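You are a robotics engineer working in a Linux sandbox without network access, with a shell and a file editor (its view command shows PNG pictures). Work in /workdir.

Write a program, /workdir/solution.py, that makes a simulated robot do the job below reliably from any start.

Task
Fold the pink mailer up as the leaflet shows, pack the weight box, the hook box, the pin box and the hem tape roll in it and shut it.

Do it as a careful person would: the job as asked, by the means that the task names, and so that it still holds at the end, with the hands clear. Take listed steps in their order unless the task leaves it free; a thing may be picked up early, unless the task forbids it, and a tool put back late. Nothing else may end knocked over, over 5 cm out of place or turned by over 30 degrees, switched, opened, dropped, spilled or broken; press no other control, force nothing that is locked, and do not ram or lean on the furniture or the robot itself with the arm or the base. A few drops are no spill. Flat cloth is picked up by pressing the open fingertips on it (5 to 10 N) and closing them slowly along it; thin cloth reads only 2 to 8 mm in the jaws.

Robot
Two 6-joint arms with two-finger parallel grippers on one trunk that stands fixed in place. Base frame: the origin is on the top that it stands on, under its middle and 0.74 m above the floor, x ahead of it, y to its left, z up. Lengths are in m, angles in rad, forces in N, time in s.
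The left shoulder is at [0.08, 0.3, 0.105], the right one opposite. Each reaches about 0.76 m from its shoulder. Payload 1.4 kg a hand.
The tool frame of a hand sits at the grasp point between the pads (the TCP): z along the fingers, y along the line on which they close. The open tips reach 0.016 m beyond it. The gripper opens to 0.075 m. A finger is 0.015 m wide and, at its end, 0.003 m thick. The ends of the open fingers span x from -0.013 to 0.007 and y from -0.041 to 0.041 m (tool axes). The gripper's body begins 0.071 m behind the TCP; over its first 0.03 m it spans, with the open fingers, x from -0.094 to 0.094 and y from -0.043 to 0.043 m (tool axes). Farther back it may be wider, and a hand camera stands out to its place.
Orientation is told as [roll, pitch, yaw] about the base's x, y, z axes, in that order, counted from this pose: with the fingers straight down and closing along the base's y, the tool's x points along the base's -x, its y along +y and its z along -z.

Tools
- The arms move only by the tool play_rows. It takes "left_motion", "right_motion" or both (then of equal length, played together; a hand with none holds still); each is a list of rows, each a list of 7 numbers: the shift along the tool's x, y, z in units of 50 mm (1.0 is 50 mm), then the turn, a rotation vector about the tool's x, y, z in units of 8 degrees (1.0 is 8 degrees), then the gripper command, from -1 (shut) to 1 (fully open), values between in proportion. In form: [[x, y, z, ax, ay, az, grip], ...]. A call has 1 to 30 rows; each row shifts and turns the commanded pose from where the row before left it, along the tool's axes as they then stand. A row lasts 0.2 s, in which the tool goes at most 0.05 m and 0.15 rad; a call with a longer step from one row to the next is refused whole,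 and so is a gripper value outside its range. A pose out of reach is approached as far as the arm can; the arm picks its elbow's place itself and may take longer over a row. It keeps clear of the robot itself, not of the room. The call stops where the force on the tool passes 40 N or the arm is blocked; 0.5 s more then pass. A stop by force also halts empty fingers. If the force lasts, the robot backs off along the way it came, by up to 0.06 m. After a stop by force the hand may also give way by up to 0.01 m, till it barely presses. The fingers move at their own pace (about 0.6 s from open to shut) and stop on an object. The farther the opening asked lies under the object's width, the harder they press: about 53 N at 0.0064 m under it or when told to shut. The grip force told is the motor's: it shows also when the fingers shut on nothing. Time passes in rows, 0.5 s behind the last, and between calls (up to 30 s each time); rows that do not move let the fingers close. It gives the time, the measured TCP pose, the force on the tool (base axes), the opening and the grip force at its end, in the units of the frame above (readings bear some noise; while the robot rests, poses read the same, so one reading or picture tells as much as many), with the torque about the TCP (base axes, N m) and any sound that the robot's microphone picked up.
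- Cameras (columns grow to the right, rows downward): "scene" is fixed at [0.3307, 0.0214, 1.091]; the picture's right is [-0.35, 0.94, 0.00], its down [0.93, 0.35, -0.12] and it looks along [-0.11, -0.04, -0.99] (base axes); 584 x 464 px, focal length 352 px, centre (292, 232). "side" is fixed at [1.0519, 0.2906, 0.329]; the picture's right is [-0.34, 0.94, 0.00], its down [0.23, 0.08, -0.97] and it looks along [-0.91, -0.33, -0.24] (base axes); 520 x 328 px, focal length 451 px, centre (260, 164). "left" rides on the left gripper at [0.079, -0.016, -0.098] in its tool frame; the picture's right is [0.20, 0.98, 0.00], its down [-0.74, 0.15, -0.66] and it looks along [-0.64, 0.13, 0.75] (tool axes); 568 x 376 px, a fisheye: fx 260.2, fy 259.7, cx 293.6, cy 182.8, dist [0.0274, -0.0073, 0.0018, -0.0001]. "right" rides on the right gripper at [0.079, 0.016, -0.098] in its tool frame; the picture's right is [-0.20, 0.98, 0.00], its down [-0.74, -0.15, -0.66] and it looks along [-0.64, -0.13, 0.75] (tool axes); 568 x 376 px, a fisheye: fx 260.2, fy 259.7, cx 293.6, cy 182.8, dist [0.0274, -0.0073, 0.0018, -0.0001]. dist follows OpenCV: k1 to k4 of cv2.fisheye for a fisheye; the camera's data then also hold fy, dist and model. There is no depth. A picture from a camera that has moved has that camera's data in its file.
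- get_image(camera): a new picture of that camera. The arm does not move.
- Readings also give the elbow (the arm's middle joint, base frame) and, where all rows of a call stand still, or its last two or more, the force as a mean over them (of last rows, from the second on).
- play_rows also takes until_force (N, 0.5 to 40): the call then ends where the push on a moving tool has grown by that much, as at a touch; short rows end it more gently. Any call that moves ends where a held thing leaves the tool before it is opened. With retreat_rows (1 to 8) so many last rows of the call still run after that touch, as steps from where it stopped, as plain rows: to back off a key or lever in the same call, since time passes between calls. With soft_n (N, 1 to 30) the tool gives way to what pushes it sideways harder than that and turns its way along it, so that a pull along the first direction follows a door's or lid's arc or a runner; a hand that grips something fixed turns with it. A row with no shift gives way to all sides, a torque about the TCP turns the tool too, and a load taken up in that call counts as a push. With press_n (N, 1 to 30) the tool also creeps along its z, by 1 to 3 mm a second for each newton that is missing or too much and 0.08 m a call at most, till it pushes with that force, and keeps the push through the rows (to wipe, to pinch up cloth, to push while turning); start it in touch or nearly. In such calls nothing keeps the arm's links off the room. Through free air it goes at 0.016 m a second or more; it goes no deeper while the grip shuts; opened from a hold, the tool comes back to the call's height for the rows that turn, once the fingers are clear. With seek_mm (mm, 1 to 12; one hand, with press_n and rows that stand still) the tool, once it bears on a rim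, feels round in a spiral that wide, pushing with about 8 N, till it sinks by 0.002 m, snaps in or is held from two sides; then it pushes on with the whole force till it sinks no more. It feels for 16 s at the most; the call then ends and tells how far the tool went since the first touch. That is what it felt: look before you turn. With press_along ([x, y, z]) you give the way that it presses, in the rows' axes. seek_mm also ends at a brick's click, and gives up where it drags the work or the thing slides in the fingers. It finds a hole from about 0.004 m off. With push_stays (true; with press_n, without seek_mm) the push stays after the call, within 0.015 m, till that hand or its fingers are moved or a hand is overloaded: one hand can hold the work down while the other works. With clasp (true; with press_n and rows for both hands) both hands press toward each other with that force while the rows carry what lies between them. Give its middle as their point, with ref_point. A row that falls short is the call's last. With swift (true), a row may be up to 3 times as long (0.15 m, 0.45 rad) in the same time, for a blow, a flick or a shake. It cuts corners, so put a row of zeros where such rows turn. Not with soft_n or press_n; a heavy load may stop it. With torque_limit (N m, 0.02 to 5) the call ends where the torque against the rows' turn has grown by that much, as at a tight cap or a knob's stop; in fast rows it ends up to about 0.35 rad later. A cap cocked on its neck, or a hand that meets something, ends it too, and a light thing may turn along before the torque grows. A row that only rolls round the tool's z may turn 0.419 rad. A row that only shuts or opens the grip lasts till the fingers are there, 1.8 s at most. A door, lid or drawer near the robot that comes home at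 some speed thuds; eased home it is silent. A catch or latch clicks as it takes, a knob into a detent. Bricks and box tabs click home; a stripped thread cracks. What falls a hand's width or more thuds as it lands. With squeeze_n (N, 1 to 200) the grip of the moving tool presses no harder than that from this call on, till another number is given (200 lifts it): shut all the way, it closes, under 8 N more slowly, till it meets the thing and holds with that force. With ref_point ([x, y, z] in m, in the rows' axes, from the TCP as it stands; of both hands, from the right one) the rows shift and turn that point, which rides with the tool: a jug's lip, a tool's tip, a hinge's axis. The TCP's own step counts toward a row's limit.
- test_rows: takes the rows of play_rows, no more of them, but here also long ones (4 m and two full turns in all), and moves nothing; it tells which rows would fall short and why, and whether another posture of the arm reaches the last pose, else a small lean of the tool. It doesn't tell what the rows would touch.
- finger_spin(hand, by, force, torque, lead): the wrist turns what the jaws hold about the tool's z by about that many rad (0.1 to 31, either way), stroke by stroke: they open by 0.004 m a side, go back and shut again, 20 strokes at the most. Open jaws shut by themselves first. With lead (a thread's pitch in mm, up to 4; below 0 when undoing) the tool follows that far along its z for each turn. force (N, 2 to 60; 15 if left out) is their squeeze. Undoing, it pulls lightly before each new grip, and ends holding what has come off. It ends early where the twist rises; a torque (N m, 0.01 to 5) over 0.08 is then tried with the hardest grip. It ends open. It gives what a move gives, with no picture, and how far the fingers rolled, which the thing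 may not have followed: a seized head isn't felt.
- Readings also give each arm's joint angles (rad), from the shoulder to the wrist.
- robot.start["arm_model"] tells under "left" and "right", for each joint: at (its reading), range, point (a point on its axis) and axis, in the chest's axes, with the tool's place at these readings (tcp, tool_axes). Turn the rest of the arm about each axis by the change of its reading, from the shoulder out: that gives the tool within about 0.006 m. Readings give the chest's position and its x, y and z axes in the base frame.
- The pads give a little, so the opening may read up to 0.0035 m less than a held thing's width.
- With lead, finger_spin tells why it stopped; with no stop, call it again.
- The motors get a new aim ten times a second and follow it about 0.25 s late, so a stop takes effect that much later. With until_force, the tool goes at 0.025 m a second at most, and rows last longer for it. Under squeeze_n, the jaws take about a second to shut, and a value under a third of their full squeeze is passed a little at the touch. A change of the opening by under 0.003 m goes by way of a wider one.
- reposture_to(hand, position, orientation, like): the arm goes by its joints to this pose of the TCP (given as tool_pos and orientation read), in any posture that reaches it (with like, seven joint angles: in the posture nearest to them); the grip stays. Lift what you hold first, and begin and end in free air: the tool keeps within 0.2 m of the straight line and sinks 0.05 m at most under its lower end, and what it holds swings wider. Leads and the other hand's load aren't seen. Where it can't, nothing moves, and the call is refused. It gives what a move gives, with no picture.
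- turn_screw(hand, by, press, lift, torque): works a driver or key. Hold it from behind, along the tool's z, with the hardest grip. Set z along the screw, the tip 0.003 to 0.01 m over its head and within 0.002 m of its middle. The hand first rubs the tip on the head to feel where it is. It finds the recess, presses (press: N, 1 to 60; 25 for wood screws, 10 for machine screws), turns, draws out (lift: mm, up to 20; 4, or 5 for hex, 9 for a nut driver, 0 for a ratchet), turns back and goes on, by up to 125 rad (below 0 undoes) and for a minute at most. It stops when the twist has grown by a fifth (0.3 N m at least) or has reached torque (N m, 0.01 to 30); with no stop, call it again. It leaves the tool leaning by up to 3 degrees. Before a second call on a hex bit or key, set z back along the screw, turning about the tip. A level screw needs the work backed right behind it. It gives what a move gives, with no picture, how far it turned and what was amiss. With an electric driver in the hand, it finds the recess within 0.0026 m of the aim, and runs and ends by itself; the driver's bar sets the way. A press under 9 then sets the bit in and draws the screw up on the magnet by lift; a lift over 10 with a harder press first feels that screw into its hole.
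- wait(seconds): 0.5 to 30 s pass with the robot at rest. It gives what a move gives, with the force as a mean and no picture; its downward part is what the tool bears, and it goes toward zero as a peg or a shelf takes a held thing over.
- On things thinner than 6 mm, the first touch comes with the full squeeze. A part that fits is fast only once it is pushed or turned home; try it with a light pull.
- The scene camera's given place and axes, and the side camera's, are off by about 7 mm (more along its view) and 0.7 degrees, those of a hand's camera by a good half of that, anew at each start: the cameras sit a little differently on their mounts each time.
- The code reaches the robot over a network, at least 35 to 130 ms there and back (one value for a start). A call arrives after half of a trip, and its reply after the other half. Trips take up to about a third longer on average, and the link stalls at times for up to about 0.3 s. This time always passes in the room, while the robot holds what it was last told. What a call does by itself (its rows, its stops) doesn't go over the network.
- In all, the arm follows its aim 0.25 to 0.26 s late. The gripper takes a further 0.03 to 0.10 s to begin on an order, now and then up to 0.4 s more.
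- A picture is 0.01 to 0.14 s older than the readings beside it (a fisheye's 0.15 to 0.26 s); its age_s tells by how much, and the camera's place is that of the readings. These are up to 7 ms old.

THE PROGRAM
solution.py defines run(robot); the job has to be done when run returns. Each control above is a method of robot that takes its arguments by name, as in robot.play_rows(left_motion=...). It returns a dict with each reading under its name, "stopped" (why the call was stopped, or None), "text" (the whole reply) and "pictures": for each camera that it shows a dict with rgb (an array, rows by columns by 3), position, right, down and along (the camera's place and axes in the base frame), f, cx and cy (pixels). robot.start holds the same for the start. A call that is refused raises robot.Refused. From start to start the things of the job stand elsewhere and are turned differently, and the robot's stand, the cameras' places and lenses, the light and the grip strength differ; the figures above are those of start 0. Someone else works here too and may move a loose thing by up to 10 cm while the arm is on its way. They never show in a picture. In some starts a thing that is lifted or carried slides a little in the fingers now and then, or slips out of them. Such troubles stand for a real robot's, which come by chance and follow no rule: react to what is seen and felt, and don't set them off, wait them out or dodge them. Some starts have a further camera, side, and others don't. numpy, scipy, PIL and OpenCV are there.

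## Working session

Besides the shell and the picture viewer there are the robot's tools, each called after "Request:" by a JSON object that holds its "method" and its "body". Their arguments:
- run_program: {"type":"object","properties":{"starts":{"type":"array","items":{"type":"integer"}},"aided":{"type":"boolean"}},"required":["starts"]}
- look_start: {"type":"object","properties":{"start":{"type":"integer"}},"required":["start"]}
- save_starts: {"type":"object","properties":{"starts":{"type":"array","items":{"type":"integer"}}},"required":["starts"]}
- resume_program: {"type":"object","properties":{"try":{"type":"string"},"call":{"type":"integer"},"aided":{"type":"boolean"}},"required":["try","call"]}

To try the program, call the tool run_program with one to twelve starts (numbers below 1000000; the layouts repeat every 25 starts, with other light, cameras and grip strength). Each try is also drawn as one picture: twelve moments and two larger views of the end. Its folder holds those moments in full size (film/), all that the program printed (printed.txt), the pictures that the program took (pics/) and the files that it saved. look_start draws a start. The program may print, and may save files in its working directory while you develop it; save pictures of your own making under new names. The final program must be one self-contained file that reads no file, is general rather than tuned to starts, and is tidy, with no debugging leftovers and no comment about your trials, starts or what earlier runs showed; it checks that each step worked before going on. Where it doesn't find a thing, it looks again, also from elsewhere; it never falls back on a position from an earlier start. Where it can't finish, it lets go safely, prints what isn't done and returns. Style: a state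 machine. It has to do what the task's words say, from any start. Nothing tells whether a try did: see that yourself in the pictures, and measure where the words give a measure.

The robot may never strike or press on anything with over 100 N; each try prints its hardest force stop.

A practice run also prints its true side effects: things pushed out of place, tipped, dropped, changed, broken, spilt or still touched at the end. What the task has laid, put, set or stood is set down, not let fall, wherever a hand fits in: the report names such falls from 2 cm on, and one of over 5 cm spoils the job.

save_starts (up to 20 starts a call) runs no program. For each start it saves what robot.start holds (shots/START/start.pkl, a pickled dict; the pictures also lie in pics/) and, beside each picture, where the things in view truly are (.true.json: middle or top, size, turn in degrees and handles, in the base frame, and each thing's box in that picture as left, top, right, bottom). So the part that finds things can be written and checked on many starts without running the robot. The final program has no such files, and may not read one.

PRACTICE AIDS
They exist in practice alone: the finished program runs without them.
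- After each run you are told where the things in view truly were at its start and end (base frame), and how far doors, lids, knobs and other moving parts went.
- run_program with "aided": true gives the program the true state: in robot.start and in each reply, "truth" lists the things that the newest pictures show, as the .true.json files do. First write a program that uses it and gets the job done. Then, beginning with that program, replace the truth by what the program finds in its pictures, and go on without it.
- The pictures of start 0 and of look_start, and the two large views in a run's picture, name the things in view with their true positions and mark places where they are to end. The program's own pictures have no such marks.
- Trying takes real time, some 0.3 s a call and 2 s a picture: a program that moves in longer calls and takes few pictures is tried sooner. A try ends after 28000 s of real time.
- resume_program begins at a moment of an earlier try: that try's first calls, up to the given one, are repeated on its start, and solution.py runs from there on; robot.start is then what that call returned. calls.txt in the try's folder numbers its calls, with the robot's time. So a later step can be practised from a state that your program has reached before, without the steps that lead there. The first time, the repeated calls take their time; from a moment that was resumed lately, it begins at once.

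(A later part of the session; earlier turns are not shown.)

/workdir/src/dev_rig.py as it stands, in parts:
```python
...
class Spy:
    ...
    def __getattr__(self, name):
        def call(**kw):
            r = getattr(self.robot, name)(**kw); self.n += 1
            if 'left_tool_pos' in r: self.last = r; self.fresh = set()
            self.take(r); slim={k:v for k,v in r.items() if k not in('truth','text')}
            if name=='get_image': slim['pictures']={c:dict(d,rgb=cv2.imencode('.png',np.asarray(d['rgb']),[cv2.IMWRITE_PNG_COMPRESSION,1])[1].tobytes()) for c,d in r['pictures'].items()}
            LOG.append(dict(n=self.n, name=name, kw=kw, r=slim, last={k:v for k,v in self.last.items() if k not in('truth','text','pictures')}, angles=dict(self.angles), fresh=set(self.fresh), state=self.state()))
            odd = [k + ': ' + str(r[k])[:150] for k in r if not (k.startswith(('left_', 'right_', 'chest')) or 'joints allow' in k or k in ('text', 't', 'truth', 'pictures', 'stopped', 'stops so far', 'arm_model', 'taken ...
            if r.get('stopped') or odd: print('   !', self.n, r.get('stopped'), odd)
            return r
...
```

```bash
cd /workdir; cp -r src dev/src_071; for n in 83 84 93 75 79 87 86 91 76 81 92 77; do echo "== $n"; awk '/^[a-z]/{s=$0} /^  [a-z]|^   in |^   !|LEFT|END|eased|spot/{print s ": " $0}' runs/071_start$n/out.txt | grep -v "heard: click" | sed -E 's/ +/ /g' | cut -c1-230; tail -1 runs/071_start$n/out.txt | cut -c1-200; done
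```

```text
== 83
fold up the front wall: ! 59 None ['every row is in reach: ']
fold up the front wall: ! 63 None ['every row is in reach: ']
fold up the front wall: ! 65 None ['every row is in reach: ']
fold up the front wall: ! 70 None ['every row is in reach: ']
fold up the front wall: ! 72 None ['every row is in reach: ']
fold up the back wall: ! 104 None ['every row is in reach: ']
fold in the right front ear: ! 140 None ['right hand out of reach, approached as far as the arm can: row 2 (row 2: joint 4 at its end (1 is at the shoulder); short by 0.005 m and 0.017 rad)']
fold in the right front ear: in ['fold_ear', 'bring', 'park', 'go', 'travel', 'play']
fold in the right front ear: the arm was held up: row 2 (row 2: joint 4 at its end (1 is at the shoulder); short by 0.005 m and 0.017 rad)
fold in the right front ear: ! 165 None ['every row is in reach: ']
roll in the left wall: ! 256 None ['every row is in reach: ']
roll in the left wall: ! 261 None ["right hand would fall short: row 2 (row 2: the arm would meet the robot's body; short by 0.003 m and 0.035 rad; no clear posture reaches the last pose from here; it does with the "]
roll in the left wall: eased ['right'] {'left': 137, 'right': 4}
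roll in the left wall: ! 262 None ['every row is in reach: ']
roll in the left wall: ! 264 None ["right hand would fall short: row 1 (row 1: the arm would meet the robot's body; short by 0.004 m and 0.0 rad; no clear posture reaches the last pose from here; it does with the to"]
roll in the left wall: eased ['right'] {'left': 140, 'right': 4}
roll in the left wall: ! 265 None ['every row is in reach: ']
roll in the left wall: ! 267 None ["right hand would fall short: row 1 (row 1: the arm would meet the robot's body; short by 0.004 m and 0.0 rad; no clear posture reaches the last pose from here; it does with the to"]
roll in the left wall: eased ['right'] {'left': 158, 'right': 4}
roll in the left wall: ! 268 None ['every row is in reach: ']
roll in the left wall: ! 270 None ['every row is in reach: ']
roll in the left wall: ! 282 None ['left hand would fall short: row 1 (row 1: the arm would meet the other arm; short by 0.006 m and 0.017 rad; no clear posture reaches the last pose from here; it does with the too']
roll in the left wall: eased ['left'] {'left': 22}
roll in the right wall: ! 313 None ['every row is in reach: ']
roll in the right wall: ! 315 None ['every row is in reach: ']
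roll in the right wall: ! 317 None ['every row is in reach: ']
set the box near the tray: spot 341 hem tape roll scene False 0.43 tilt 0 [-160. 117. 5.]
pack the weight box: spot 352 weight box left [ 9.8 -1.2] 0.68 tilt 0 [-286. 5. 5.]
pack the weight box: spot 359 weight box left [-3.6 1.7] 0.71 tilt 0 [-39. 2. 3.]
pack the hook box: spot 361 hook box left [10.4 1.1] 0.91 tilt 0 [-292. -100. 5.]
pack the hook box: spot 369 hook box left [-4.9 0. ] 0.87 tilt 0 [47. 4. 3.]
pack the pin box: spot 378 pin box left [ 4.8 -11. ] 1.1 tilt 0 [-207. -3. 5.]
pack the pin box: ! 380 stopped in row 8 (left hand): the held thing left the tool; the commanded pose is now the measured one ['stopped in row 8 (left hand): the held thing left the tool; the commanded pose is now the measured on
pack the pin box: in ['pack', 'transfer', 'transfer', 'run', 'move', 'play']
pack the pin box: the arm was held up: stopped in row 8 (left hand): the held thing left the tool; the commanded pose is now the measured one
pack the pin box: spot 391 pin box left [6.3 1.5] 1.02 tilt 0 [-218. -5. 5.]
pack the pin box: spot 393 pin box left [ 4.9 -11.9] 1.11 tilt 0 [-218. -5. 5.]
pack the pin box: spot 400 pin box left [ 3.1 -10.3] 0.95 tilt 0 [-33. -12. 3.]
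pack the hem tape roll: spot 402 hem tape roll left [ 5.7 -1.4] 0.69 tilt 0 [-214. -107. 5.]
fold the left lid wing: ! 500 None ['every row is in reach: ']
fold the left lid wing: ! 502 None ['every row is in reach: ']
fold the left lid wing: ! 504 None ['every row is in reach: ']
fold the tuck flap: ! 524 None ['every row is in reach: ']
fold the tuck flap: ! 526 None ['every row is in reach: ']
shut the lid: ! 547 None ['every row is in reach: ']
shut the lid: ! 549 None ['every row is in reach: ']
shut the lid: ! 551 None ['every row is in reach: ']
shut the lid: ! 553 None ['every row is in reach: ']
shut the lid: ! 555 None ['every row is in reach: ']
shut the lid: LEFT []
shut the lid: [568 t=836] END [204, -21] -91.0 tilt 0 fw=87 bw=90 lid=92 tf=88 lfe=90 lbe=90 low=90 lwt=80 liw=99 llw=89 rfe=90 rbe=90 row=90 rwt=80 riw=100 rlw=89
  [580 t=849] {'riw': -10, 'lwt': 9, 'rwt': 10} [204, -21] -91.0 tilt 0 
== 84
fold up the back wall: ! 118 None ['left hand would fall short: row 11 (row 11: the arm would meet the other arm; short by 0.004 m and 0.0 rad; no clear posture reaches the last pose from here; it does with the too']
fold up the back wall: eased ['left'] {'left': -6}
fold up the back wall: ! 119 None ['every row is in reach: ']
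fold up the back wall: ! 124 None ['every row is in reach: ']
fold up the back wall: ! 129 None ['every row is in reach: ']
fold up the back wall: ! 156 None ['every row is in reach: ']
fold up the back wall: ! 158 None ['every row is in reach: ']
fold up the back wall: ! 161 None ['every row is in reach: ']
fold up the back wall: ! 163 None ['every row is in reach: ']
fold in the right front ear: ! 170 None ['every row is in reach: ']
fold in the right front ear: ! 174 None ['every row is in reach: ']
fold in the right front ear: ! 176 None ['every row is in reach: ']
fold in the right front ear: ! 181 None ['every row is in reach: ']
fold in the right front ear: ! 199 None ['every row is in reach: ']
roll in the left wall: ! 303 None ['every row is in reach: ']
roll in the left wall: ! 305 None ['every row is in reach: ']
roll in the left wall: ! 307 None ['every row is in reach: ']
roll in the left wall: ! 323 None ['every row is in reach: ']
roll in the left wall: ! 326 None ['every row is in reach: ']
roll in the right wall: ! 336 None ['every row is in reach: ']
set the box near the tray: spot 380 pin box scene False 0.2 tilt 0 [ 11. 146. 5.]
set the box near the tray: spot 380 hem tape roll scene False 0.16 tilt 0 [-90. 134. 5.]
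pack the weight box: spot 392 weight box left [5.4 4.8] 0.79 tilt 0 [-276. 70. 5.]
pack the weight box: spot 399 weight box left False 0.12 tilt 0 [-38. -0. 3.]
pack the hook box: spot 401 hook box left [7.9 3.4] 0.98 tilt 0 [-339. -12. 5.]
pack the pin box: spot 419 pin box left [1.5 5.3] 0.94 tilt 0 [-216. 20. 5.]
pack the hem tape roll: spot 428 hem tape roll left [3.7 1.7] 0.72 tilt 0 [-278. -62. 5.]
pack the hem tape roll: spot 436 hem tape roll left False 0.38 tilt 0 [ 37. -26. 3.]
shut the lid: in ['shut', 'stroke', '__init__']
shut the lid: a place is out of reach
shut the lid: in ['shut', 'stroke', '__init__']
shut the lid: a place is out of reach
shut the lid: in ['shut', 'stroke', '__init__']
shut the lid: a place is out of reach
shut the lid: LEFT ['shut the lid']
shut the lid: [600 t=839] END [218, 54] -73.0 tilt 0 fw=86 bw=88 lid=5 tf=50 lfe=90 lbe=90 low=90 lwt=79 liw=100 llw=88 rfe=90 rbe=90 row=90 rwt=81 riw=98 rlw=83
  [606 t=839] {'rwt': 9, 'liw': -10, 'riw': -9, 'lwt': 10} [218, 54] -73.0 tilt 0 
== 93
survey the table: spot 45 weight box scene [-4.2 -5.1] 0.54 tilt 0 [361. 4. 5.]
survey the table: spot 45 hem tape roll scene [-1.8 -3.8] 0.93 tilt 0 [463. -74. 5.]
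survey the table: spot 45 hook box scene [-4.1 -5.1] 0.73 tilt 0 [387. -94. 5.]
survey the table: spot 45 pin box scene [-1.6 -3.7] 0.84 tilt 0 [436. 24. 5.]
fold up the back wall: ! 104 None ['every row is in reach: ']
fold up the back wall: ! 109 None ['every row is in reach: ']
fold up the back wall: ! 114 None ['every row is in reach: ']
fold up the back wall: ! 136 None ['every row is in reach: ']
fold up the back wall: ! 142 None ['every row is in reach: ']
fold up the back wall: ! 146 None ['every row is in reach: ']
fold in the right front ear: ! 151 None ['every row is in reach: ']
fold in the right front ear: ! 162 None ['every row is in reach: ']
roll in the left wall: ! 271 None ["right hand would fall short: row 2 (row 2: the arm would meet the robot's body; short by 0.004 m and 0.035 rad; no clear posture reaches the last pose from here; it does with the "]
roll in the left wall: eased ['right'] {'left': 112, 'right': 6}
roll in the left wall: ! 272 None ['every row is in reach: ']
roll in the left wall: ! 274 None ["right hand would fall short: row 1 (row 1: the arm would meet the robot's body; short by 0.004 m and 0.0 rad; no clear posture reaches the last pose from here; it does with the to"]
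roll in the left wall: eased ['right'] {'left': 114, 'right': 6}
roll in the left wall: ! 275 None ['every row is in reach: ']
roll in the left wall: ! 277 None ["right hand would fall short: row 1 (row 1: the arm would meet the robot's body; short by 0.004 m and 0.0 rad; no clear posture reaches the last pose from here; it does with the to"]
roll in the left wall: eased ['right'] {'left': 126, 'right': 6}
roll in the left wall: ! 278 None ['every row is in reach: ']
roll in the left wall: ! 280 None ['every row is in reach: ']
roll in the left wall: ! 292 None ['every row is in reach: ']
roll in the right wall: ! 309 None ['every row is in reach: ']
set the box near the tray: spot 352 weight box scene False 0.0 tilt 0 [-31. 158. 5.]
set the box near the tray: spot 352 pin box scene [-1.6 -4.6] 0.85 tilt 0 [-69. 226. 5.]
pack the weight box: spot 364 weight box left [-5.4 -0.5] 0.67 tilt 0 [-244. -22. 5.]
pack the weight box: spot 371 weight box left [ 4. -0.7] 0.85 tilt 0 [-37. 2. 3.]
pack the hook box: spot 373 hook box left [-4.5 0.3] 0.87 tilt 0 [-240. 77. 5.]
pack the pin box: spot 391 pin box left [-4.3 -3. ] 1.1 tilt 0 [-320. -22. 5.]
fold the tuck flap: ! 523 None ['every row is in reach: ']
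shut the lid: ! 544 None ['every row is in reach: ']
shut the lid: ! 546 None ['every row is in reach: ']
shut the lid: ! 548 None ['every row is in reach: ']
shut the lid: ! 550 None ['every row is in reach: ']
shut the lid: ! 552 None ['every row is in reach: ']
shut the lid: ! 554 None ['every row is in reach: ']
shut the lid: ! 556 None ['every row is in reach: ']
shut the lid: ! 558 None ['every row is in reach: ']
shut the lid: LEFT []
shut the lid: [571 t=826] END [219, -10] -89.0 tilt 0 fw=85 bw=87 lid=95 tf=84 lfe=90 lbe=90 low=90 lwt=79 liw=101 llw=89 rfe=90 rbe=90 row=90 rwt=81 riw=98 rlw=89
  [583 t=838] {'lwt': 11, 'riw': -9, 'rlw': 11, 'rwt': 9} [219, -10] -89.0 tilt 0 
== 75
survey the table: spot 45 weight box scene [-0.1 -4.8] 0.58 tilt 0 [418. 69. 5.]
survey the table: spot 45 pin box scene [-1.3 -4.3] 0.9 tilt 0 [496. 67. 5.]
fold in the right front ear: ! 146 None ['every row is in reach: ']
set the box near the tray: spot 299 weight box scene False 0.02 tilt 0 [-138. 113. 5.]
set the box near the tray: spot 299 pin box scene [-1.6 -4. ] 0.9 tilt 0 [-174. 182. 5.]
pack the weight box: spot 310 weight box left [-6.3 -5.1] 0.72 tilt 0 [-270. -55. 5.]
pack the hook box: spot 319 hook box left [-5.6 -4.6] 0.9 tilt 0 [-240. 44. 5.]
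pack the pin box: spot 337 pin box left [ -2.8 -14.6] 1.01 tilt 0 [-345. -31. 5.]
pack the hem tape roll: spot 346 hem tape roll left [-0.9 -4.2] 0.82 tilt 0 [-316. 65. 5.]
pack the hem tape roll: spot 354 hem tape roll left False 0.47 tilt 0 [ 38. -26. 3.]
fold the left lid wing: ! 448 None ['every row is in reach: ']
fold the left lid wing: ! 450 None ['every row is in reach: ']
shut the lid: LEFT []
shut the lid: [504 t=748] END [230, -4] -88.0 tilt 0 fw=86 bw=91 lid=91 tf=89 lfe=90 lbe=90 low=90 lwt=80 liw=99 llw=89 rfe=90 rbe=90 row=90 rwt=80 riw=99 rlw=90
  [516 t=761] {'riw': -10, 'rwt': 9, 'lwt': 9, 'rlw': 8} [230, -4] -88.0 tilt 0 
== 79
survey the table: spot 43 weight box scene [5. 0.4] 0.74 tilt 0 [427. -13. 5.]
survey the table: spot 43 pin box scene [ 4.5 -0.9] 0.93 tilt 0 [419. -91. 5.]
fold in the right front ear: ! 145 None ['every row is in reach: ']
fold in the left front ear: ! 177 None ['the left upper arm leant on something, up to 5 N: ']
roll in the right wall: ! 262 None ['every row is in reach: ']
set the box near the tray: spot 275 weight box scene [5. 0.4] 0.74 tilt 0 [-339. 301. 5.]
set the box near the tray: spot 275 pin box scene [ 4.5 -0.9] 0.92 tilt 0 [-272. 340. 5.]
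pack the weight box: spot 291 weight box left False 0.12 tilt 0 [-41. 1. 3.]
pack the hook box: spot 302 hook box left False 0.23 tilt 0 [44. 4. 3.]
pack the pin box: spot 312 pin box left [ -1.2 -17.1] 0.99 tilt 0 [-271. 341. 5.]
pack the pin box: spot 314 pin box left [ -3.5 -13. ] 0.97 tilt 0 [-271. 341. 5.]
pack the pin box: spot 322 pin box left [-3.1 32.4] 0.52 tilt 0 [-30. -15. 3.]
pack the hem tape roll: spot 325 hem tape roll left [-4.7 -6.2] 0.94 tilt 0 [-219. 252. 5.]
pack the hem tape roll: spot 333 hem tape roll left False 0.18 tilt 0 [ 40. -21. 3.]
shut the lid: LEFT []
shut the lid: [483 t=773] END [235, 2] -90.0 tilt 0 fw=86 bw=91 lid=92 tf=88 lfe=90 lbe=90 low=90 lwt=82 liw=97 llw=90 rfe=90 rbe=90 row=90 rwt=80 riw=100 rlw=89
  [495 t=789] {'rwt': 10, 'riw': -10, 'rlw': 10} [235, 2] -90.0 tilt 0 
== 87
survey the table: spot 45 weight box scene [1.7 4.5] 0.71 tilt 0 [503. -13. 5.]
survey the table: spot 45 pin box scene [2.3 3.3] 1.01 tilt 0 [441. -62. 5.]
fold in the right back ear: ! 169 None ['every row is in reach: ']
fold in the left front ear: ! 184 None ['every row is in reach: ']
roll in the left wall: ! 286 None ['every row is in reach: ']
roll in the left wall: ! 288 None ['every row is in reach: ']
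roll in the left wall: ! 290 None ['every row is in reach: ']
roll in the left wall: ! 292 None ['every row is in reach: ']
roll in the left wall: ! 301 None ['every row is in reach: ']
roll in the left wall: ! 304 stopped in row 1 (left hand): the held thing left the tool; the commanded pose is now the measured one ['stopped in row 1 (left hand): the held thing left the tool; the commanded pose is now the measur
roll in the left wall: ! 305 None ['every row is in reach: ']
roll in the left wall: ! 307 None ['every row is in reach: ']
roll in the left wall: ! 313 None ['every row is in reach: ']
roll in the right wall: ! 323 None ['every row is in reach: ']
roll in the right wall: ! 352 None ['every row is in reach: ']
roll in the right wall: ! 354 None ['every row is in reach: ']
roll in the right wall: ! 357 None ['every row is in reach: ']
set the box near the tray: spot 367 hook box scene [0.5 4.3] 0.98 tilt 0 [-216. 195. 5.]
set the box near the tray: spot 367 weight box scene [1.8 4.2] 0.74 tilt 0 [-154. 276. 5.]
set the box near the tray: spot 367 pin box scene [1.7 4. ] 1.02 tilt 0 [-92. 229. 5.]
pack the weight box: spot 379 weight box left [ 9.6 -2. ] 0.74 tilt 0 [-330. 55. 5.]
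pack the hook box: spot 389 hook box left [12.9 -2.8] 0.91 tilt 0 [-294. -45. 5.]
pack the pin box: spot 407 pin box left [ 5.9 -3.3] 0.84 tilt 0 [-257. 81. 5.]
pack the hem tape roll: spot 416 hem tape roll left [ 3.6 -3.7] 0.78 tilt 0 [-221. -17. 5.]
fold the left lid wing: ! 516 None ['every row is in reach: ']
fold the left lid wing: ! 518 None ['every row is in reach: ']
fold the left lid wing: ! 520 None ['every row is in reach: ']
shut the lid: LEFT []
shut the lid: [573 t=819] END [252, -4] -89.0 tilt 0 fw=86 bw=91 lid=91 tf=89 lfe=90 lbe=90 low=90 lwt=83 liw=96 llw=89 rfe=90 rbe=90 row=90 rwt=81 riw=98 rlw=89
  [585 t=835] {'rwt': 9, 'riw': -9, 'rlw': 13} [252, -4] -89.0 tilt 0 
== 86
fold up the front wall: ! 74 None ['every row is in reach: ']
fold in the right front ear: ! 143 None ['every row is in reach: ']
fold in the right front ear: ! 152 None ['every row is in reach: ']
fold in the right front ear: ! 155 None ['every row is in reach: ']
fold in the right back ear: ! 161 None ['every row is in reach: ']
fold in the right back ear: ! 171 None ['every row is in reach: ']
pack the weight box: spot 332 weight box left [2.5 6.1] 0.98 tilt 0 [-400. -297. 5.]
pack the hook box: spot 343 hook box left [1.1 8.1] 1.09 tilt 0 [-488. -347. 5.]
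pack the pin box: ! 365 stopped in row 12 (left hand): the held thing left the tool; the commanded pose is now the measured one ['stopped in row 12 (left hand): the held thing left the tool; the commanded pose is now the measured 
pack the pin box: in ['pack', 'transfer', 'transfer', 'run', 'move', 'play']
pack the pin box: the arm was held up: stopped in row 12 (left hand): the held thing left the tool; the commanded pose is now the measured one
pack the pin box: spot 379 pin box left [4.2 6.6] 1.14 tilt 0 [-394. -305. 5.]
pack the pin box: spot 381 pin box left [2.9 7. ] 1.05 tilt 0 [-394. -305. 5.]
pack the pin box: in ['pack', 'transfer', 'transfer', 'pick_up']
pack the pin box: the fingers missed the pin box
pack the pin box: spot 394 pin box left [3. 8.1] 1.11 tilt 0 [-461. -359. 5.]
pack the hem tape roll: spot 407 hem tape roll left [4.7 6.5] 0.93 tilt 0 [-449. -417. 5.]
pack the hem tape roll: ! 411 None ['every row is in reach: ']
pack the hem tape roll: ! 415 None ['every row is in reach: ']
pack the hem tape roll: ! 417 None ['every row is in reach: ']
pack the hem tape roll: spot 419 hem tape roll left [2.1 3.9] 0.85 tilt 0 [ 39. -24. 3.]
fold the left lid wing: ! 499 None ['every row is in reach: ']
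fold the left lid wing: ! 501 None ['every row is in reach: ']
fold the left lid wing: ! 507 None ['every row is in reach: ']
fold the tuck flap: ! 536 None ['every row is in reach: ']
fold the tuck flap: ! 538 None ['every row is in reach: ']
fold the tuck flap: ! 540 None ['every row is in reach: ']
shut the lid: ! 545 None ['every row is in reach: ']
shut the lid: ! 568 None ['every row is in reach: ']
shut the lid: ! 570 None ['every row is in reach: ']
shut the lid: ! 572 None ['every row is in reach: ']
shut the lid: ! 574 None ['every row is in reach: ']
shut the lid: ! 576 None ['every row is in reach: ']
shut the lid: ! 578 None ['every row is in reach: ']
shut the lid: ! 580 None ['every row is in reach: ']
shut the lid: ! 582 None ['every row is in reach: ']
shut the lid: LEFT []
shut the lid: [591 t=937] END [167, 97] -76.0 tilt 0 fw=86 bw=91 lid=91 tf=89 lfe=90 lbe=90 low=90 lwt=77 liw=102 llw=89 rfe=90 rbe=90 row=90 rwt=81 riw=99 rlw=89
  [604 t=956] {'liw': -13, 'rwt': 9, 'lwt': 13} [167, 97] -76.0 tilt 0 
== 91
survey the table: spot 44 pin box scene [-0.3 5.5] 0.81 tilt 0 [456. -94. 5.]
survey the table: spot 44 weight box scene [3.3 8.1] 0.72 tilt 0 [534. -89. 5.]
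survey the table: spot 44 hook box scene [-1.1 7.8] 0.79 tilt 0 [527. 12. 5.]
fold up the front wall: ! 69 None ["left hand out of reach, approached as far as the arm can: row 11 (row 11: the arm would meet the robot's body; short by 0.003 m and 0.017 rad)"]
fold up the front wall: in ['fold_wall', 'press', 'move', 'play']
fold up the front wall: the arm was held up: row 11 (row 11: the arm would meet the robot's body; short by 0.003 m and 0.017 rad)
fold in the left front ear: ! 196 None ['every row is in reach: ']
fold in the left front ear: ! 198 None ['every row is in reach: ']
fold in the left back ear: ! 213 None ['every row is in reach: ']
roll in the right wall: ! 307 None ['every row is in reach: ']
roll in the right wall: ! 311 None ['every row is in reach: ']
set the box near the tray: spot 321 pin box scene [-0.3 5.5] 0.81 tilt 0 [-345. 328. 5.]
set the box near the tray: spot 321 weight box scene [3.3 8.1] 0.72 tilt 0 [-405. 378. 5.]
set the box near the tray: spot 321 hook box scene [-1.1 7.7] 0.79 tilt 0 [-469. 300. 5.]
pack the hem tape roll: ! 378 None ['every row is in reach: ']
pack the hem tape roll: ! 382 None ['every row is in reach: ']
pack the hem tape roll: ! 384 None ['every row is in reach: ']
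fold the right lid wing: in ['fold_wing', 'stroke', '__init__', 'cheapest_chain']
fold the right lid wing: a place is out of reach
set the box between the arms: in ['move_box', 'bring', 'take_hold', 'enter', 'go', 'travel', 'travel_rows']
set the box between the arms: a pose is out of the left arm's reach
set the box between the arms: in ['move_box', 'bring', 'take_hold', 'enter', 'go', 'travel', 'travel_rows']
set the box between the arms: a pose is out of the left arm's reach
set the box between the arms: LEFT ['set the box between the arms']
set the box between the arms: [437 t=702] END [232, -21] -75.0 tilt 0 fw=86 bw=89 lid=-9 tf=9 lfe=90 lbe=90 low=90 lwt=79 liw=100 rfe=90 rbe=90 row=90 rwt=80 riw=100
  [443 t=702] OFF [ -296.7 -1306.9] -42.4 {'riw': -10, 'liw': -10, 'tf': -9, 'lid': -19, 'lwt': 10, 'rwt': 10} [232, -21] -75.0 tilt 0 
== 76
survey the table: spot 45 pin box scene [-3.6 1.8] 0.93 tilt 0 [383. 125. 5.]
fold up the front wall: ! 67 None ['every row is in reach: ']
fold up the back wall: ! 84 None ['every row is in reach: ']
roll in the left wall: ! 205 None ['every row is in reach: ']
roll in the left wall: ! 210 None ['every row is in reach: ']
roll in the left wall: ! 241 None ['every row is in reach: ']
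roll in the left wall: ! 242 stopped in row 2 (left hand): the held thing left the tool; the commanded pose is now the measured one ['stopped in row 2 (left hand): the held thing left the tool; the commanded pose is now the measur
roll in the left wall: ! 243 None ['every row is in reach: ']
roll in the left wall: ! 253 None ['every row is in reach: ']
roll in the left wall: ! 255 None ['every row is in reach: ']
roll in the right wall: ! 277 None ['every row is in reach: ']
roll in the right wall: ! 285 None ['every row is in reach: ']
roll in the right wall: ! 287 None ['every row is in reach: ']
roll in the right wall: ! 289 None ['every row is in reach: ']
roll in the right wall: ! 291 None ['every row is in reach: ']
roll in the right wall: ! 295 None ['every row is in reach: ']
roll in the right wall: ! 297 None ['every row is in reach: ']
roll in the right wall: ! 299 None ['every row is in reach: ']
pack the weight box: spot 324 weight box left [-3.6 6.3] 0.91 tilt 0 [-304. -22. 5.]
pack the hook box: spot 335 hook box left [-7.5 8.7] 1.01 tilt 0 [-405. -28. 5.]
pack the hook box: spot 343 hook box left [4.7 0.8] 0.78 tilt 0 [49. 3. 3.]
pack the pin box: spot 353 pin box left [-1.8 9.8] 1.05 tilt 0 [-303. -102. 5.]
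pack the hem tape roll: spot 362 hem tape roll left [-5.1 7.5] 0.93 tilt 0 [-406. -107. 5.]
pack the hem tape roll: spot 370 hem tape roll left False 0.37 tilt 0 [ 36. -28. 3.]
fold the tuck flap: ! 479 None ['every row is in reach: ']
shut the lid: ! 502 None ['every row is in reach: ']
shut the lid: LEFT []
shut the lid: [514 t=768] END [218, 4] -90.0 tilt 0 fw=86 bw=91 lid=91 tf=89 lfe=90 lbe=90 low=90 lwt=81 liw=99 llw=89 rfe=90 rbe=90 row=90 rwt=80 riw=99 rlw=89
  [526 t=785] {'rwt': 10, 'riw': -10, 'liw': -9, 'lwt': 9} [218, 4] -90.0 tilt 0 
== 81
survey the table: spot 44 hook box scene [ 3.9 -3.2] 0.81 tilt 0 [385. 62. 5.]
survey the table: spot 44 pin box scene [ 3.3 -2.9] 0.96 tilt 0 [508. 97. 5.]
survey the table: spot 44 weight box scene [ 3.5 -2.7] 0.84 tilt 0 [446. 144. 5.]
set the box near the tray: spot 296 hook box scene [ 3.4 -3.3] 0.78 tilt 0 [-129. 224. 5.]
set the box near the tray: spot 296 pin box scene [ 3.3 -2.9] 0.97 tilt 0 [-192. 337. 5.]
set the box near the tray: spot 296 weight box scene [ 3.5 -2.7] 0.83 tilt 0 [-223. 265. 5.]
pack the weight box: spot 307 weight box left [-3.4 -6.7] 1.08 tilt 0 [-410. -98. 5.]
pack the hook box: spot 317 hook box left [-2.4 -4.7] 1.08 tilt 0 [-329. -40. 5.]
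pack the hook box: spot 325 hook box left [6.1 0.2] 1.02 tilt 0 [44. 2. 3.]
pack the pin box: spot 335 pin box left [ -3.5 -13.6] 1.07 tilt 0 [-459. -38. 5.]
pack the pin box: in ['pack', 'transfer', 'transfer', 'pick_up']
pack the pin box: the fingers missed the pin box
pack the pin box: spot 347 pin box left [ -5.4 -14.6] 0.93 tilt 0 [-401. -58. 5.]
pack the pin box: spot 349 pin box left [ -0.9 -15.1] 1.06 tilt 0 [-401. -58. 5.]
pack the pin box: spot 357 pin box left [ 0.4 -4.6] 1.07 tilt 0 [-31. -14. 3.]
pack the hem tape roll: spot 359 hem tape roll left [-5.8 -3.9] 0.88 tilt 0 [-379. 22. 5.]
pack the hem tape roll: spot 367 hem tape roll left [-5.1 3. ] 0.75 tilt 0 [ 37. -32. 3.]
fold the right lid wing: ! 387 stopped in row 7 (left hand): the held thing left the tool; the commanded pose is now the measured one ['stopped in row 7 (left hand): the held thing left the tool; the commanded pose is now the meas
fold the right lid wing: ! 417 None ['every row is in reach: ']
shut the lid: LEFT []
shut the lid: [521 t=836] END [246, -1] -92.0 tilt 0 fw=86 bw=91 lid=91 tf=89 lfe=90 lbe=90 low=90 lwt=80 liw=99 llw=89 rfe=90 rbe=90 row=90 rwt=81 riw=98 rlw=89
  [533 t=853] {'liw': -9, 'rwt': 8, 'riw': -8, 'lwt': 9, 'rlw': 14} [246, -1] -92.0 tilt 0 
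== 92
survey the table: spot 45 weight box scene [7.5 6.6] 0.52 tilt 0 [475. 106. 5.]
survey the table: spot 45 pin box scene [5.3 2.1] 0.96 tilt 0 [479. 28. 5.]
survey the table: spot 45 hem tape roll scene [4.9 1.5] 0.92 tilt 0 [378. 23. 5.]
survey the table: spot 45 hook box scene [4.4 3.6] 0.86 tilt 0 [373. 102. 5.]
fold up the back wall: ! 129 None ['every row is in reach: ']
fold up the back wall: ! 133 None ['every row is in reach: ']
fold up the back wall: ! 142 None ['every row is in reach: ']
fold in the right front ear: ! 156 None ['every row is in reach: ']
fold in the right front ear: ! 161 None ['every row is in reach: ']
fold in the left front ear: ! 182 None ['every row is in reach: ']
roll in the left wall: ! 251 None ['every row is in reach: ']
roll in the left wall: ! 253 None ['every row is in reach: ']
roll in the left wall: ! 255 None ['every row is in reach: ']
roll in the left wall: ! 271 None ['every row is in reach: ']
roll in the left wall: ! 273 None ['every row is in reach: ']
set the box near the tray: spot 324 weight box scene [7.5 6. ] 0.57 tilt 0 [-201. 215. 5.]
set the box near the tray: spot 324 pin box scene [6.2 2.1] 0.96 tilt 0 [-127. 240. 5.]
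set the box near the tray: spot 324 hem tape roll scene False 0.19 tilt 0 [-95. 143. 5.]
set the box near the tray: spot 324 hook box scene [4.1 0.6] 0.5 tilt 0 [-170. 118. 5.]
pack the weight box: spot 336 weight box left [ 7.9 -6.4] 0.85 tilt 0 [-337. -76. 5.]
pack the hook box: spot 346 hook box left [ 6.7 -3.8] 1.09 tilt 0 [-234. -104. 5.]
pack the pin box: spot 364 pin box left [ 3.9 -17.8] 1.06 tilt 0 [-322. -4. 5.]
pack the pin box: spot 366 pin box left [ 3.8 -18.6] 1.07 tilt 0 [-322. -4. 5.]
pack the hem tape roll: spot 375 hem tape roll left [-1.1 -4.5] 0.87 tilt 0 [-221. -25. 5.]
fold the tuck flap: ! 501 None ['every row is in reach: ']
fold the tuck flap: ! 503 None ['every row is in reach: ']
shut the lid: ! 522 None ['every row is in reach: ']
shut the lid: ! 524 None ['every row is in reach: ']
shut the lid: ! 526 None ['every row is in reach: ']
shut the lid: ! 528 None ['every row is in reach: ']
shut the lid: ! 530 None ['every row is in reach: ']
shut the lid: ! 532 None ['every row is in reach: ']
shut the lid: ! 534 None ['every row is in reach: ']
shut the lid: ! 536 None ['every row is in reach: ']
shut the lid: ! 538 None ['every row is in reach: ']
shut the lid: ! 540 None ['every row is in reach: ']
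shut the lid: ! 542 None ['every row is in reach: ']
shut the lid: LEFT []
shut the lid: [555 t=816] END [199, 1] -91.0 tilt 0 fw=86 bw=88 lid=95 tf=84 lfe=90 lbe=90 low=90 lwt=81 liw=99 llw=89 rfe=90 rbe=90 row=90 rwt=80 riw=99 rlw=89
  [567 t=829] {'lwt': 9, 'rwt': 9} [199, 1] -91.0 tilt 0 
== 77
survey the table: spot 43 hook box scene [-3.1 4.4] 0.87 tilt 0 [417. 212. 5.]
survey the table: spot 43 weight box scene [-1.2 4.1] 0.87 tilt 0 [410. 110. 5.]
roll in the right wall: ! 259 stopped in row 3 (right hand): the held thing left the tool; the commanded pose is now the measured one ['stopped in row 3 (right hand): the held thing left the tool; the commanded pose is now the mea
set the box near the tray: spot 269 hook box scene [-3.1 4.4] 0.88 tilt 0 [-526. 84. 5.]
set the box near the tray: spot 269 weight box scene [-1.2 4.1] 0.87 tilt 0 [-448. 150. 5.]
pack the weight box: spot 276 weight box left [ 5.9 -1.1] 0.77 tilt 0 [-447. 152. 5.]
pack the weight box: spot 284 weight box left False 0.16 tilt 0 [-38. 2. 3.]
pack the hook box: spot 287 hook box left [5.5 2. ] 1.0 tilt 0 [-525. 86. 5.]
pack the hook box: in ['pack', 'transfer', 'transfer', 'pick_up']
pack the hook box: the fingers missed the hook box
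pack the hook box: spot 302 hook box left [9.8 2.9] 0.93 tilt 0 [-470. 98. 5.]
pack the hook box: spot 312 hook box left False 0.25 tilt 0 [50. 5. 3.]
pack the pin box: spot 322 pin box left [4.7 2.7] 0.91 tilt 0 [-397. 92. 5.]
pack the hem tape roll: spot 332 hem tape roll left [4.4 1.5] 0.85 tilt 0 [-474. 24. 5.]
pack the hem tape roll: spot 340 hem tape roll left False 0.07 tilt 0 [ 40. -21. 3.]
shut the lid: LEFT []
shut the lid: [491 t=790] END [241, -2] -85.0 tilt 0 fw=86 bw=89 lid=93 tf=86 lfe=90 lbe=90 low=90 lwt=81 liw=99 llw=89 rfe=90 rbe=90 row=90 rwt=80 riw=99 rlw=89
  [503 t=803] {'rwt': 9, 'lwt': 9, 'rlw': 13, 'riw': -10} [241, -2] -85.0 tilt 0 
```

```bash
cd /workdir/src; sed -i "s/or 'joints allow' in k or/or 'joints allow' in k or 'is in reach' in k or/" dev_rig.py; for n in 84 91; do echo == $n; awk '/^set the box between/{p=1} p' ../runs/071_start$n/out.txt | grep -v "in reach: " | sed -E 's/ +/ /g' | cut -c1-190 | head -48; done
```

```text
== 84
set the box between the arms
 @ 15 436 637
 station 63 152 [230. 60.] 285 [15, 31, 0, 94]
 way 12
 legs 0.0 [('left', '0>0 c-90', [-94.0, -25.0, 32.0], 5)]
 [439 t=641] {'liw': -10, 'lwt': 10} [232, -80] -120.0 tilt 0 
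 [444 t=646] {'liw': -11, 'lwt': 10} [233, -78] -119.0 tilt 0 
 [449 t=651] {'liw': -11, 'riw': -9, 'lwt': 10} [227, 56] -76.0 tilt 0 
 [453 t=654] {'rwt': 9, 'liw': -10, 'lwt': 10} [227, 56] -76.0 tilt 0 
fold the right lid wing
 @ 16 453 654
 hold 0 0 0 45>-77 c104
 [456 t=660] {'rwt': 9, 'liw': -10, 'lwt': 10} [227, 56] -76.0 tilt 0 
 [461 t=674] {'rwt': 9, 'riw': -9, 'lwt': 10} [210, 51] -76.0 tilt 0 lid=-9 tf=11
 [465 t=676] {'rwt': 9, 'riw': -9, 'lwt': 10} [210, 51] -75.0 tilt 0 
 stroke right 9 0 4 0 0 0 0 0 1 0 0 0 60>104 c81 | 60>104 c127 | 60>104 c81
 [469 t=685] {'rwt': 9, 'riw': -9} [210, 51] -75.0 tilt 0 
 [473 t=688] {'rwt': 9, 'riw': -9} [195, 51] -78.0 tilt 0 lid=-16 tf=16 rlw=18
 [481 t=695] {'rwt': 9, 'riw': -9} [172, 52] -79.0 tilt 0 lid=-24 tf=23 rlw=65
 [489 t=702] {'rwt': 9, 'riw': -9} [170, 50] -78.0 tilt 0 rlw=120
 [499 t=714] {'rwt': 9, 'rlw': 17, 'riw': -9, 'lwt': 10} [169, 49] -77.0 tilt 0 rlw=83
set the box between the arms
 @ 15 499 714
 station 4 54 [230. 60.] 285 [10, 32, 0, 0]
 way 4
 legs 0.0 [('left', '0>0 c-90', [-94.0, -25.0, 32.0], 3)]
 [503 t=718] {'rwt': 9, 'rlw': 16, 'riw': -9} [170, 48] -77.0 tilt 0 tf=18
 [508 t=732] {'rwt': 9, 'liw': -10, 'lwt': 10} [170, 48] -77.0 tilt 0 
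 [513 t=737] {'liw': -11, 'riw': -9, 'lwt': 10} [170, 48] -77.0 tilt 0 
 [517 t=740] {'liw': -11, 'riw': -9, 'lwt': 10} [225, 58] -76.0 tilt 0 
 [521 t=743] {'rwt': 9, 'liw': -10, 'lwt': 10} [225, 58] -76.0 tilt 0 
fold the left lid wing
 @ 17 521 743
 hold 0 0 0 60>104 c-77
 [525 t=753] {'rwt': 9, 'riw': -9, 'lwt': 10} [225, 58] -76.0 tilt 0 
 [530 t=760] {'rwt': 9, 'liw': -10, 'lwt': 10} [227, 59] -76.0 tilt 0 lid=-4 tf=9
 [534 t=762] {'rwt': 9, 'liw': -10, 'lwt': 10} [226, 59] -76.0 tilt 0 
 stroke left 12 0 3 1 0 0 0 0 3 0 0 0 60>-76 c-34 | 60>-76 c-76 | 60>-76 c-117 | 60>-61 c-119
 [538 t=773] {'liw': -10, 'lwt': 10} [226, 59] -76.0 tilt 0 
 [542 t=776] {'liw': -10, 'lwt': 10} [224, 56] -75.0 tilt 0 llw=19
 [547 t=781] {'liw': -10, 'lwt': 10} [224, 56] -75.0 tilt 0 llw=77
 [554 t=787] {'liw': -10, 'rlw': 8, 'lwt': 10} [223, 56] -75.0 tilt 0 llw=121
 [564 t=799] {'liw': -10, 'rlw': 9, 'lwt': 10} [223, 56] -75.0 tilt 0 llw=88
fold the tuck flap
 @ 18 564 799
 [568 t=803] {'liw': -10, 'rlw': 9, 'lwt': 10} [223, 56] -75.0 tilt 0 lid=-13 tf=16
 stroke right 21 0 0 0 0 5 0 1 14 0 1 60>108 c-84 | 61>97 c-51 | 66>86 c-29 | 76>78 c-18 | 88>75 c-14 | 90>75 c-14 | 79>77 c-16
 [572 t=812] {'rwt': 9, 'rlw': 9, 'riw': -9} [223, 56] -75.0 tilt 0 
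== 91
set the box between the arms
 @ 15 386 657
 station 67 163 [230. -20.] 285 [120, 31, 0, 0]
 way 0
 legs 0.0 [('left', '15>90 c-90', [-94.0, 0.0, 32.0], 4)]
 [389 t=661] {'liw': -10, 'lwt': 10} [239, -22] -119.0 tilt 0 
 [394 t=666] {'liw': -11, 'lwt': 10} [239, -23] -119.0 tilt 0 
 [399 t=671] {'riw': -10, 'liw': -11, 'lwt': 10} [239, -19] -75.0 tilt 0 
 [403 t=674] {'liw': -10, 'lwt': 10, 'rwt': 10} [239, -19] -75.0 tilt 0 
fold the right lid wing
 @ 16 403 674
 hold 0 0 0 45>-76 c105
 [407 t=681] {'liw': -10, 'lwt': 10, 'rwt': 10} [239, -19] -75.0 tilt 0 
 [412 t=692] OFF [ -262.2 -1322.2] -34.3 {'riw': -10, 'tf': -8, 'rwt': 10, 'lwt': 10} [232, -21] -75.0 tilt 0 lid=-7 tf=8
 [416 t=694] OFF [ -259. -1321.1] -36.1 {'riw': -10, 'tf': -8, 'rwt': 10, 'lwt': 10} [232, -21] -75.0 tilt 0 
 in ['fold_wing', 'stroke', '__init__', 'cheapest_chain']
 a place is out of reach
 [421 t=699] OFF [ -293.1 -1298. ] -43.6 {'liw': -10, 'tf': -10, 'lwt': 10, 'rwt': 10} [232, -21] -75.0 tilt 0 
 [425 t=702] OFF [ -294.5 -1297.5] -44.6 {'riw': -10, 'tf': -9, 'lwt': 10, 'rwt': 10} [232, -21] -75.0 tilt 0 
set the box between the arms
 @ 15 425 702
 station 56 109 [230. 0.] 270 [69, 31, 0, 0]
 way 1037805
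 legs inf [('left', '15>-90 c-90', [-94.0, -25.0, 32.0], 2), ('right', '30>90 c-90', [-94.0, 25.0, 32.0], 2), ('right', '15>90 c-90', [-94.0, -25.0, 32.0], 33)]
 in ['move_box', 'bring', 'take_hold', 'enter', 'go', 'travel', 'travel_rows']
 a pose is out of the left arm's reach
 [428 t=702] OFF [ -298.6 -1308.6] -41.3 {'riw': -10, 'tf': -9, 'lwt': 10, 'rwt': 10} [232, -21] -75.0 tilt 0 
 [431 t=702] OFF [ -297.1 -1304.4] -41.1 {'riw': -10, 'tf': -9, 'lwt': 10, 'rwt': 10} [232, -21] -75.0 tilt 0 
set the box between the arms
 @ 15 431 702
 station 64 165 [210. 20.] 285 [116, 37, 0, 0]
 way 1038392
 legs inf [('left', '15>-90 c-90', [-94.0, -25.0, 32.0], 2), ('left', '30>90 c-90', [-94.0, 25.0, 32.0], 34)]
 in ['move_box', 'bring', 'take_hold', 'enter', 'go', 'travel', 'travel_rows']
 a pose is out of the left arm's reach
 [434 t=702] OFF [ -294.3 -1297.6] -43.0 {'riw': -10, 'tf': -9, 'lwt': 10, 'rwt': 10} [232, -21] -75.0 tilt 0 
 [437 t=702] OFF [ -294.8 -1296.9] -43.8 {'riw': -10, 'tf': -9, 'lwt': 10, 'rwt': 10} [232, -21] -75.0 tilt 0 
LEFT ['set the box between the arms']
 [437 t=702] END [232, -21] -75.0 tilt 0 fw=86 bw=89 lid=-9 tf=9 lfe=90 lbe=90 low=90 lwt=79 liw=100 rfe=90 rbe=90 row=90 rwt=80 riw=100
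 [('weig', [-42, 34, 12], 0), ('hook', [42, 34, 13], 0), ('pin ', [-29, -23, 12], 0), ('hem ', [39, -22, 13], 0)]
 [440 t=702] OFF [ -298.7 -1309.9] -41.8 {'riw': -10, 'liw': -10, 'bw': -29, 'tf': -9, 'lid': -19, 'lwt': 10, 'rwt': 10} [232, -21] -75.0 tilt 0 
 [443 t=702] OFF [ -296.7 -1306.9] -42.4 {'riw': -10, 'liw': -10, 'tf': -9, 'lid': -19, 'lwt': 10, 'rwt': 10} [232, -21] -75.0 tilt 0 
```

View /workdir/runs/071_start91/film.png

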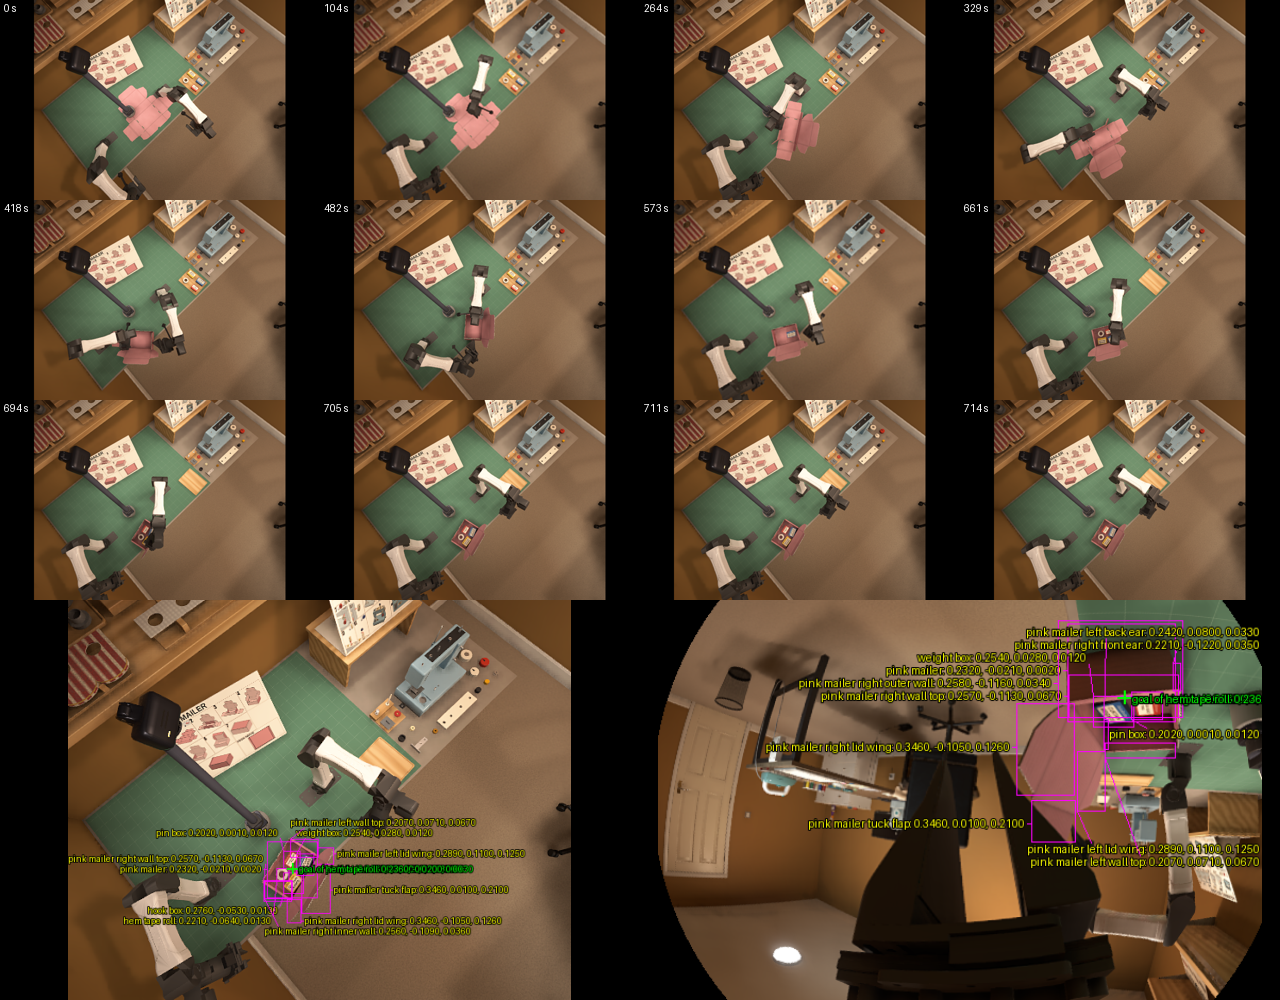

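```bash
cd /workdir/src; awk '/^fold the tuck/{p=1} p' ../runs/071_start84/out.txt | grep -v "in reach: " | sed -E "s/ +/ /g; s/\{[^}]*\}//" | cut -c1-150 | head -12; python3 tl.py 071_84 572 584 bw,lid,tf,llw,rlw r; for n in 83 93 75 79 87 86 76 81 92 77; do echo -n "$n: "; awk '/^fold the tuck/{p=1} /^shut/{p=0} p' ../runs/071_start$n/out.txt | grep -E "lid=|stroke" | sed -E "s/ +/ /g; s/\{[^}]*\}//; s/(stroke right [0-9]+) .*/\1/" | tr '\n' ' '; echo; done
```

```text
fold the tuck flap
 @ 18 564 799
 [568 t=803]  [223, 56] -75.0 tilt 0 lid=-13 tf=16
 stroke right 21 0 0 0 0 5 0 1 14 0 1 60>108 c-84 | 61>97 c-51 | 66>86 c-29 | 76>78 c-18 | 88>75 c-14 | 90>75 c-14 | 79>77 c-16
 [572 t=812]  [223, 56] -75.0 tilt 0 
 [579 t=828]  [218, 54] -73.0 tilt 0 lid=5 tf=50
shut the lid
 @ 19 579 828
 in ['shut', 'stroke', '__init__']
 a place is out of reach
 [584 t=834]  [218, 54] -73.0 tilt 0 
 [588 t=839]  [218, 54] -73.0 tilt 0 
573 224 60 -75  bw=88 lid=-15 tf=12 llw=88 rlw=83 | r 1 104 214 (38 -10 21) F 22 -7 13 g2  
574 221 58 -73  bw=88? lid=22 tf=66 llw=88 rlw=83 | r 2 -12 186 (1 117 26) F -755 700 -105 g2  
575 220 58 -73  bw=88 lid=12 tf=58 llw=88 rlw=83 | r 3 11 200 (-1 -22 -18) F -38 39 3 g2  
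576 219 58 -73  bw=88? lid=5 tf=50 llw=88 rlw=83 | r 3 -31 213 (0 43 -16) F -91 78 -26 g36  
580 219 58 -73  bw=88? lid=5 tf=50 llw=88 rlw=83 | r 8 -29 215 (-1 2 -1) F 0 0 0 g60  
581 219 58 -73  bw=88? lid=5 tf=50 llw=88 rlw=83 | r 49 -53 226 (-43 25 -12) F -74 66 -15 g60  
83:  [516 t=763]  [214, -21] -94.0 tilt 0 lid=-22  stroke right 142  [530 t=789]  [213, -17] -94.0 tilt 0 lid=5 tf=50 
93:  [516 t=755]  [238, -5] -92.0 tilt 0 lid=-11  stroke right 16  [528 t=781]  [231, -7] -91.0 tilt 0 lid=6 tf=48 
75:  [462 t=684]  [248, 0] -91.0 tilt 0 lid=-12  stroke right 39  [473 t=708]  [242, -2] -90.0 tilt 0 lid=8 tf=49 
79:  [440 t=700]  [252, 1] -89.0 tilt 0 lid=-15  stroke right 25  [451 t=725]  [248, 3] -89.0 tilt 0 lid=7 tf=50 
87:  [532 t=749]  [265, -3] -90.0 tilt 0 lid=-9  stroke right 12  [543 t=774]  [260, -3] -90.0 tilt 0 lid=13 tf=48 
86:  [530 t=856]  [185, 99] -77.0 tilt 0 lid=-11  stroke right 778  [544 t=880]  [183, 101] -77.0 tilt 0 lid=10 tf=48 
76:  [472 t=702]  [234, 6] -92.0 tilt 0 lid=-14  stroke right 37  [484 t=726]  [227, 5] -91.0 tilt 0 lid=12 tf=48 
81:  [474 t=759]  [264, -1] -91.0 tilt 0 lid=-11  stroke right 9  [485 t=784]  [261, 1] -91.0 tilt 0 lid=11 tf=49 
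92:  [494 t=740]  [218, 1] -92.0 tilt 0 lid=-16  stroke right 112  [507 t=766]  [212, 0] -92.0 tilt 0 lid=6 tf=48 
77:  [446 t=721]  [255, 2] -90.0 tilt 0 lid=-14  stroke right 9  [457 t=746]  [251, 3] -90.0 tilt 0 lid=6 tf=49 
```

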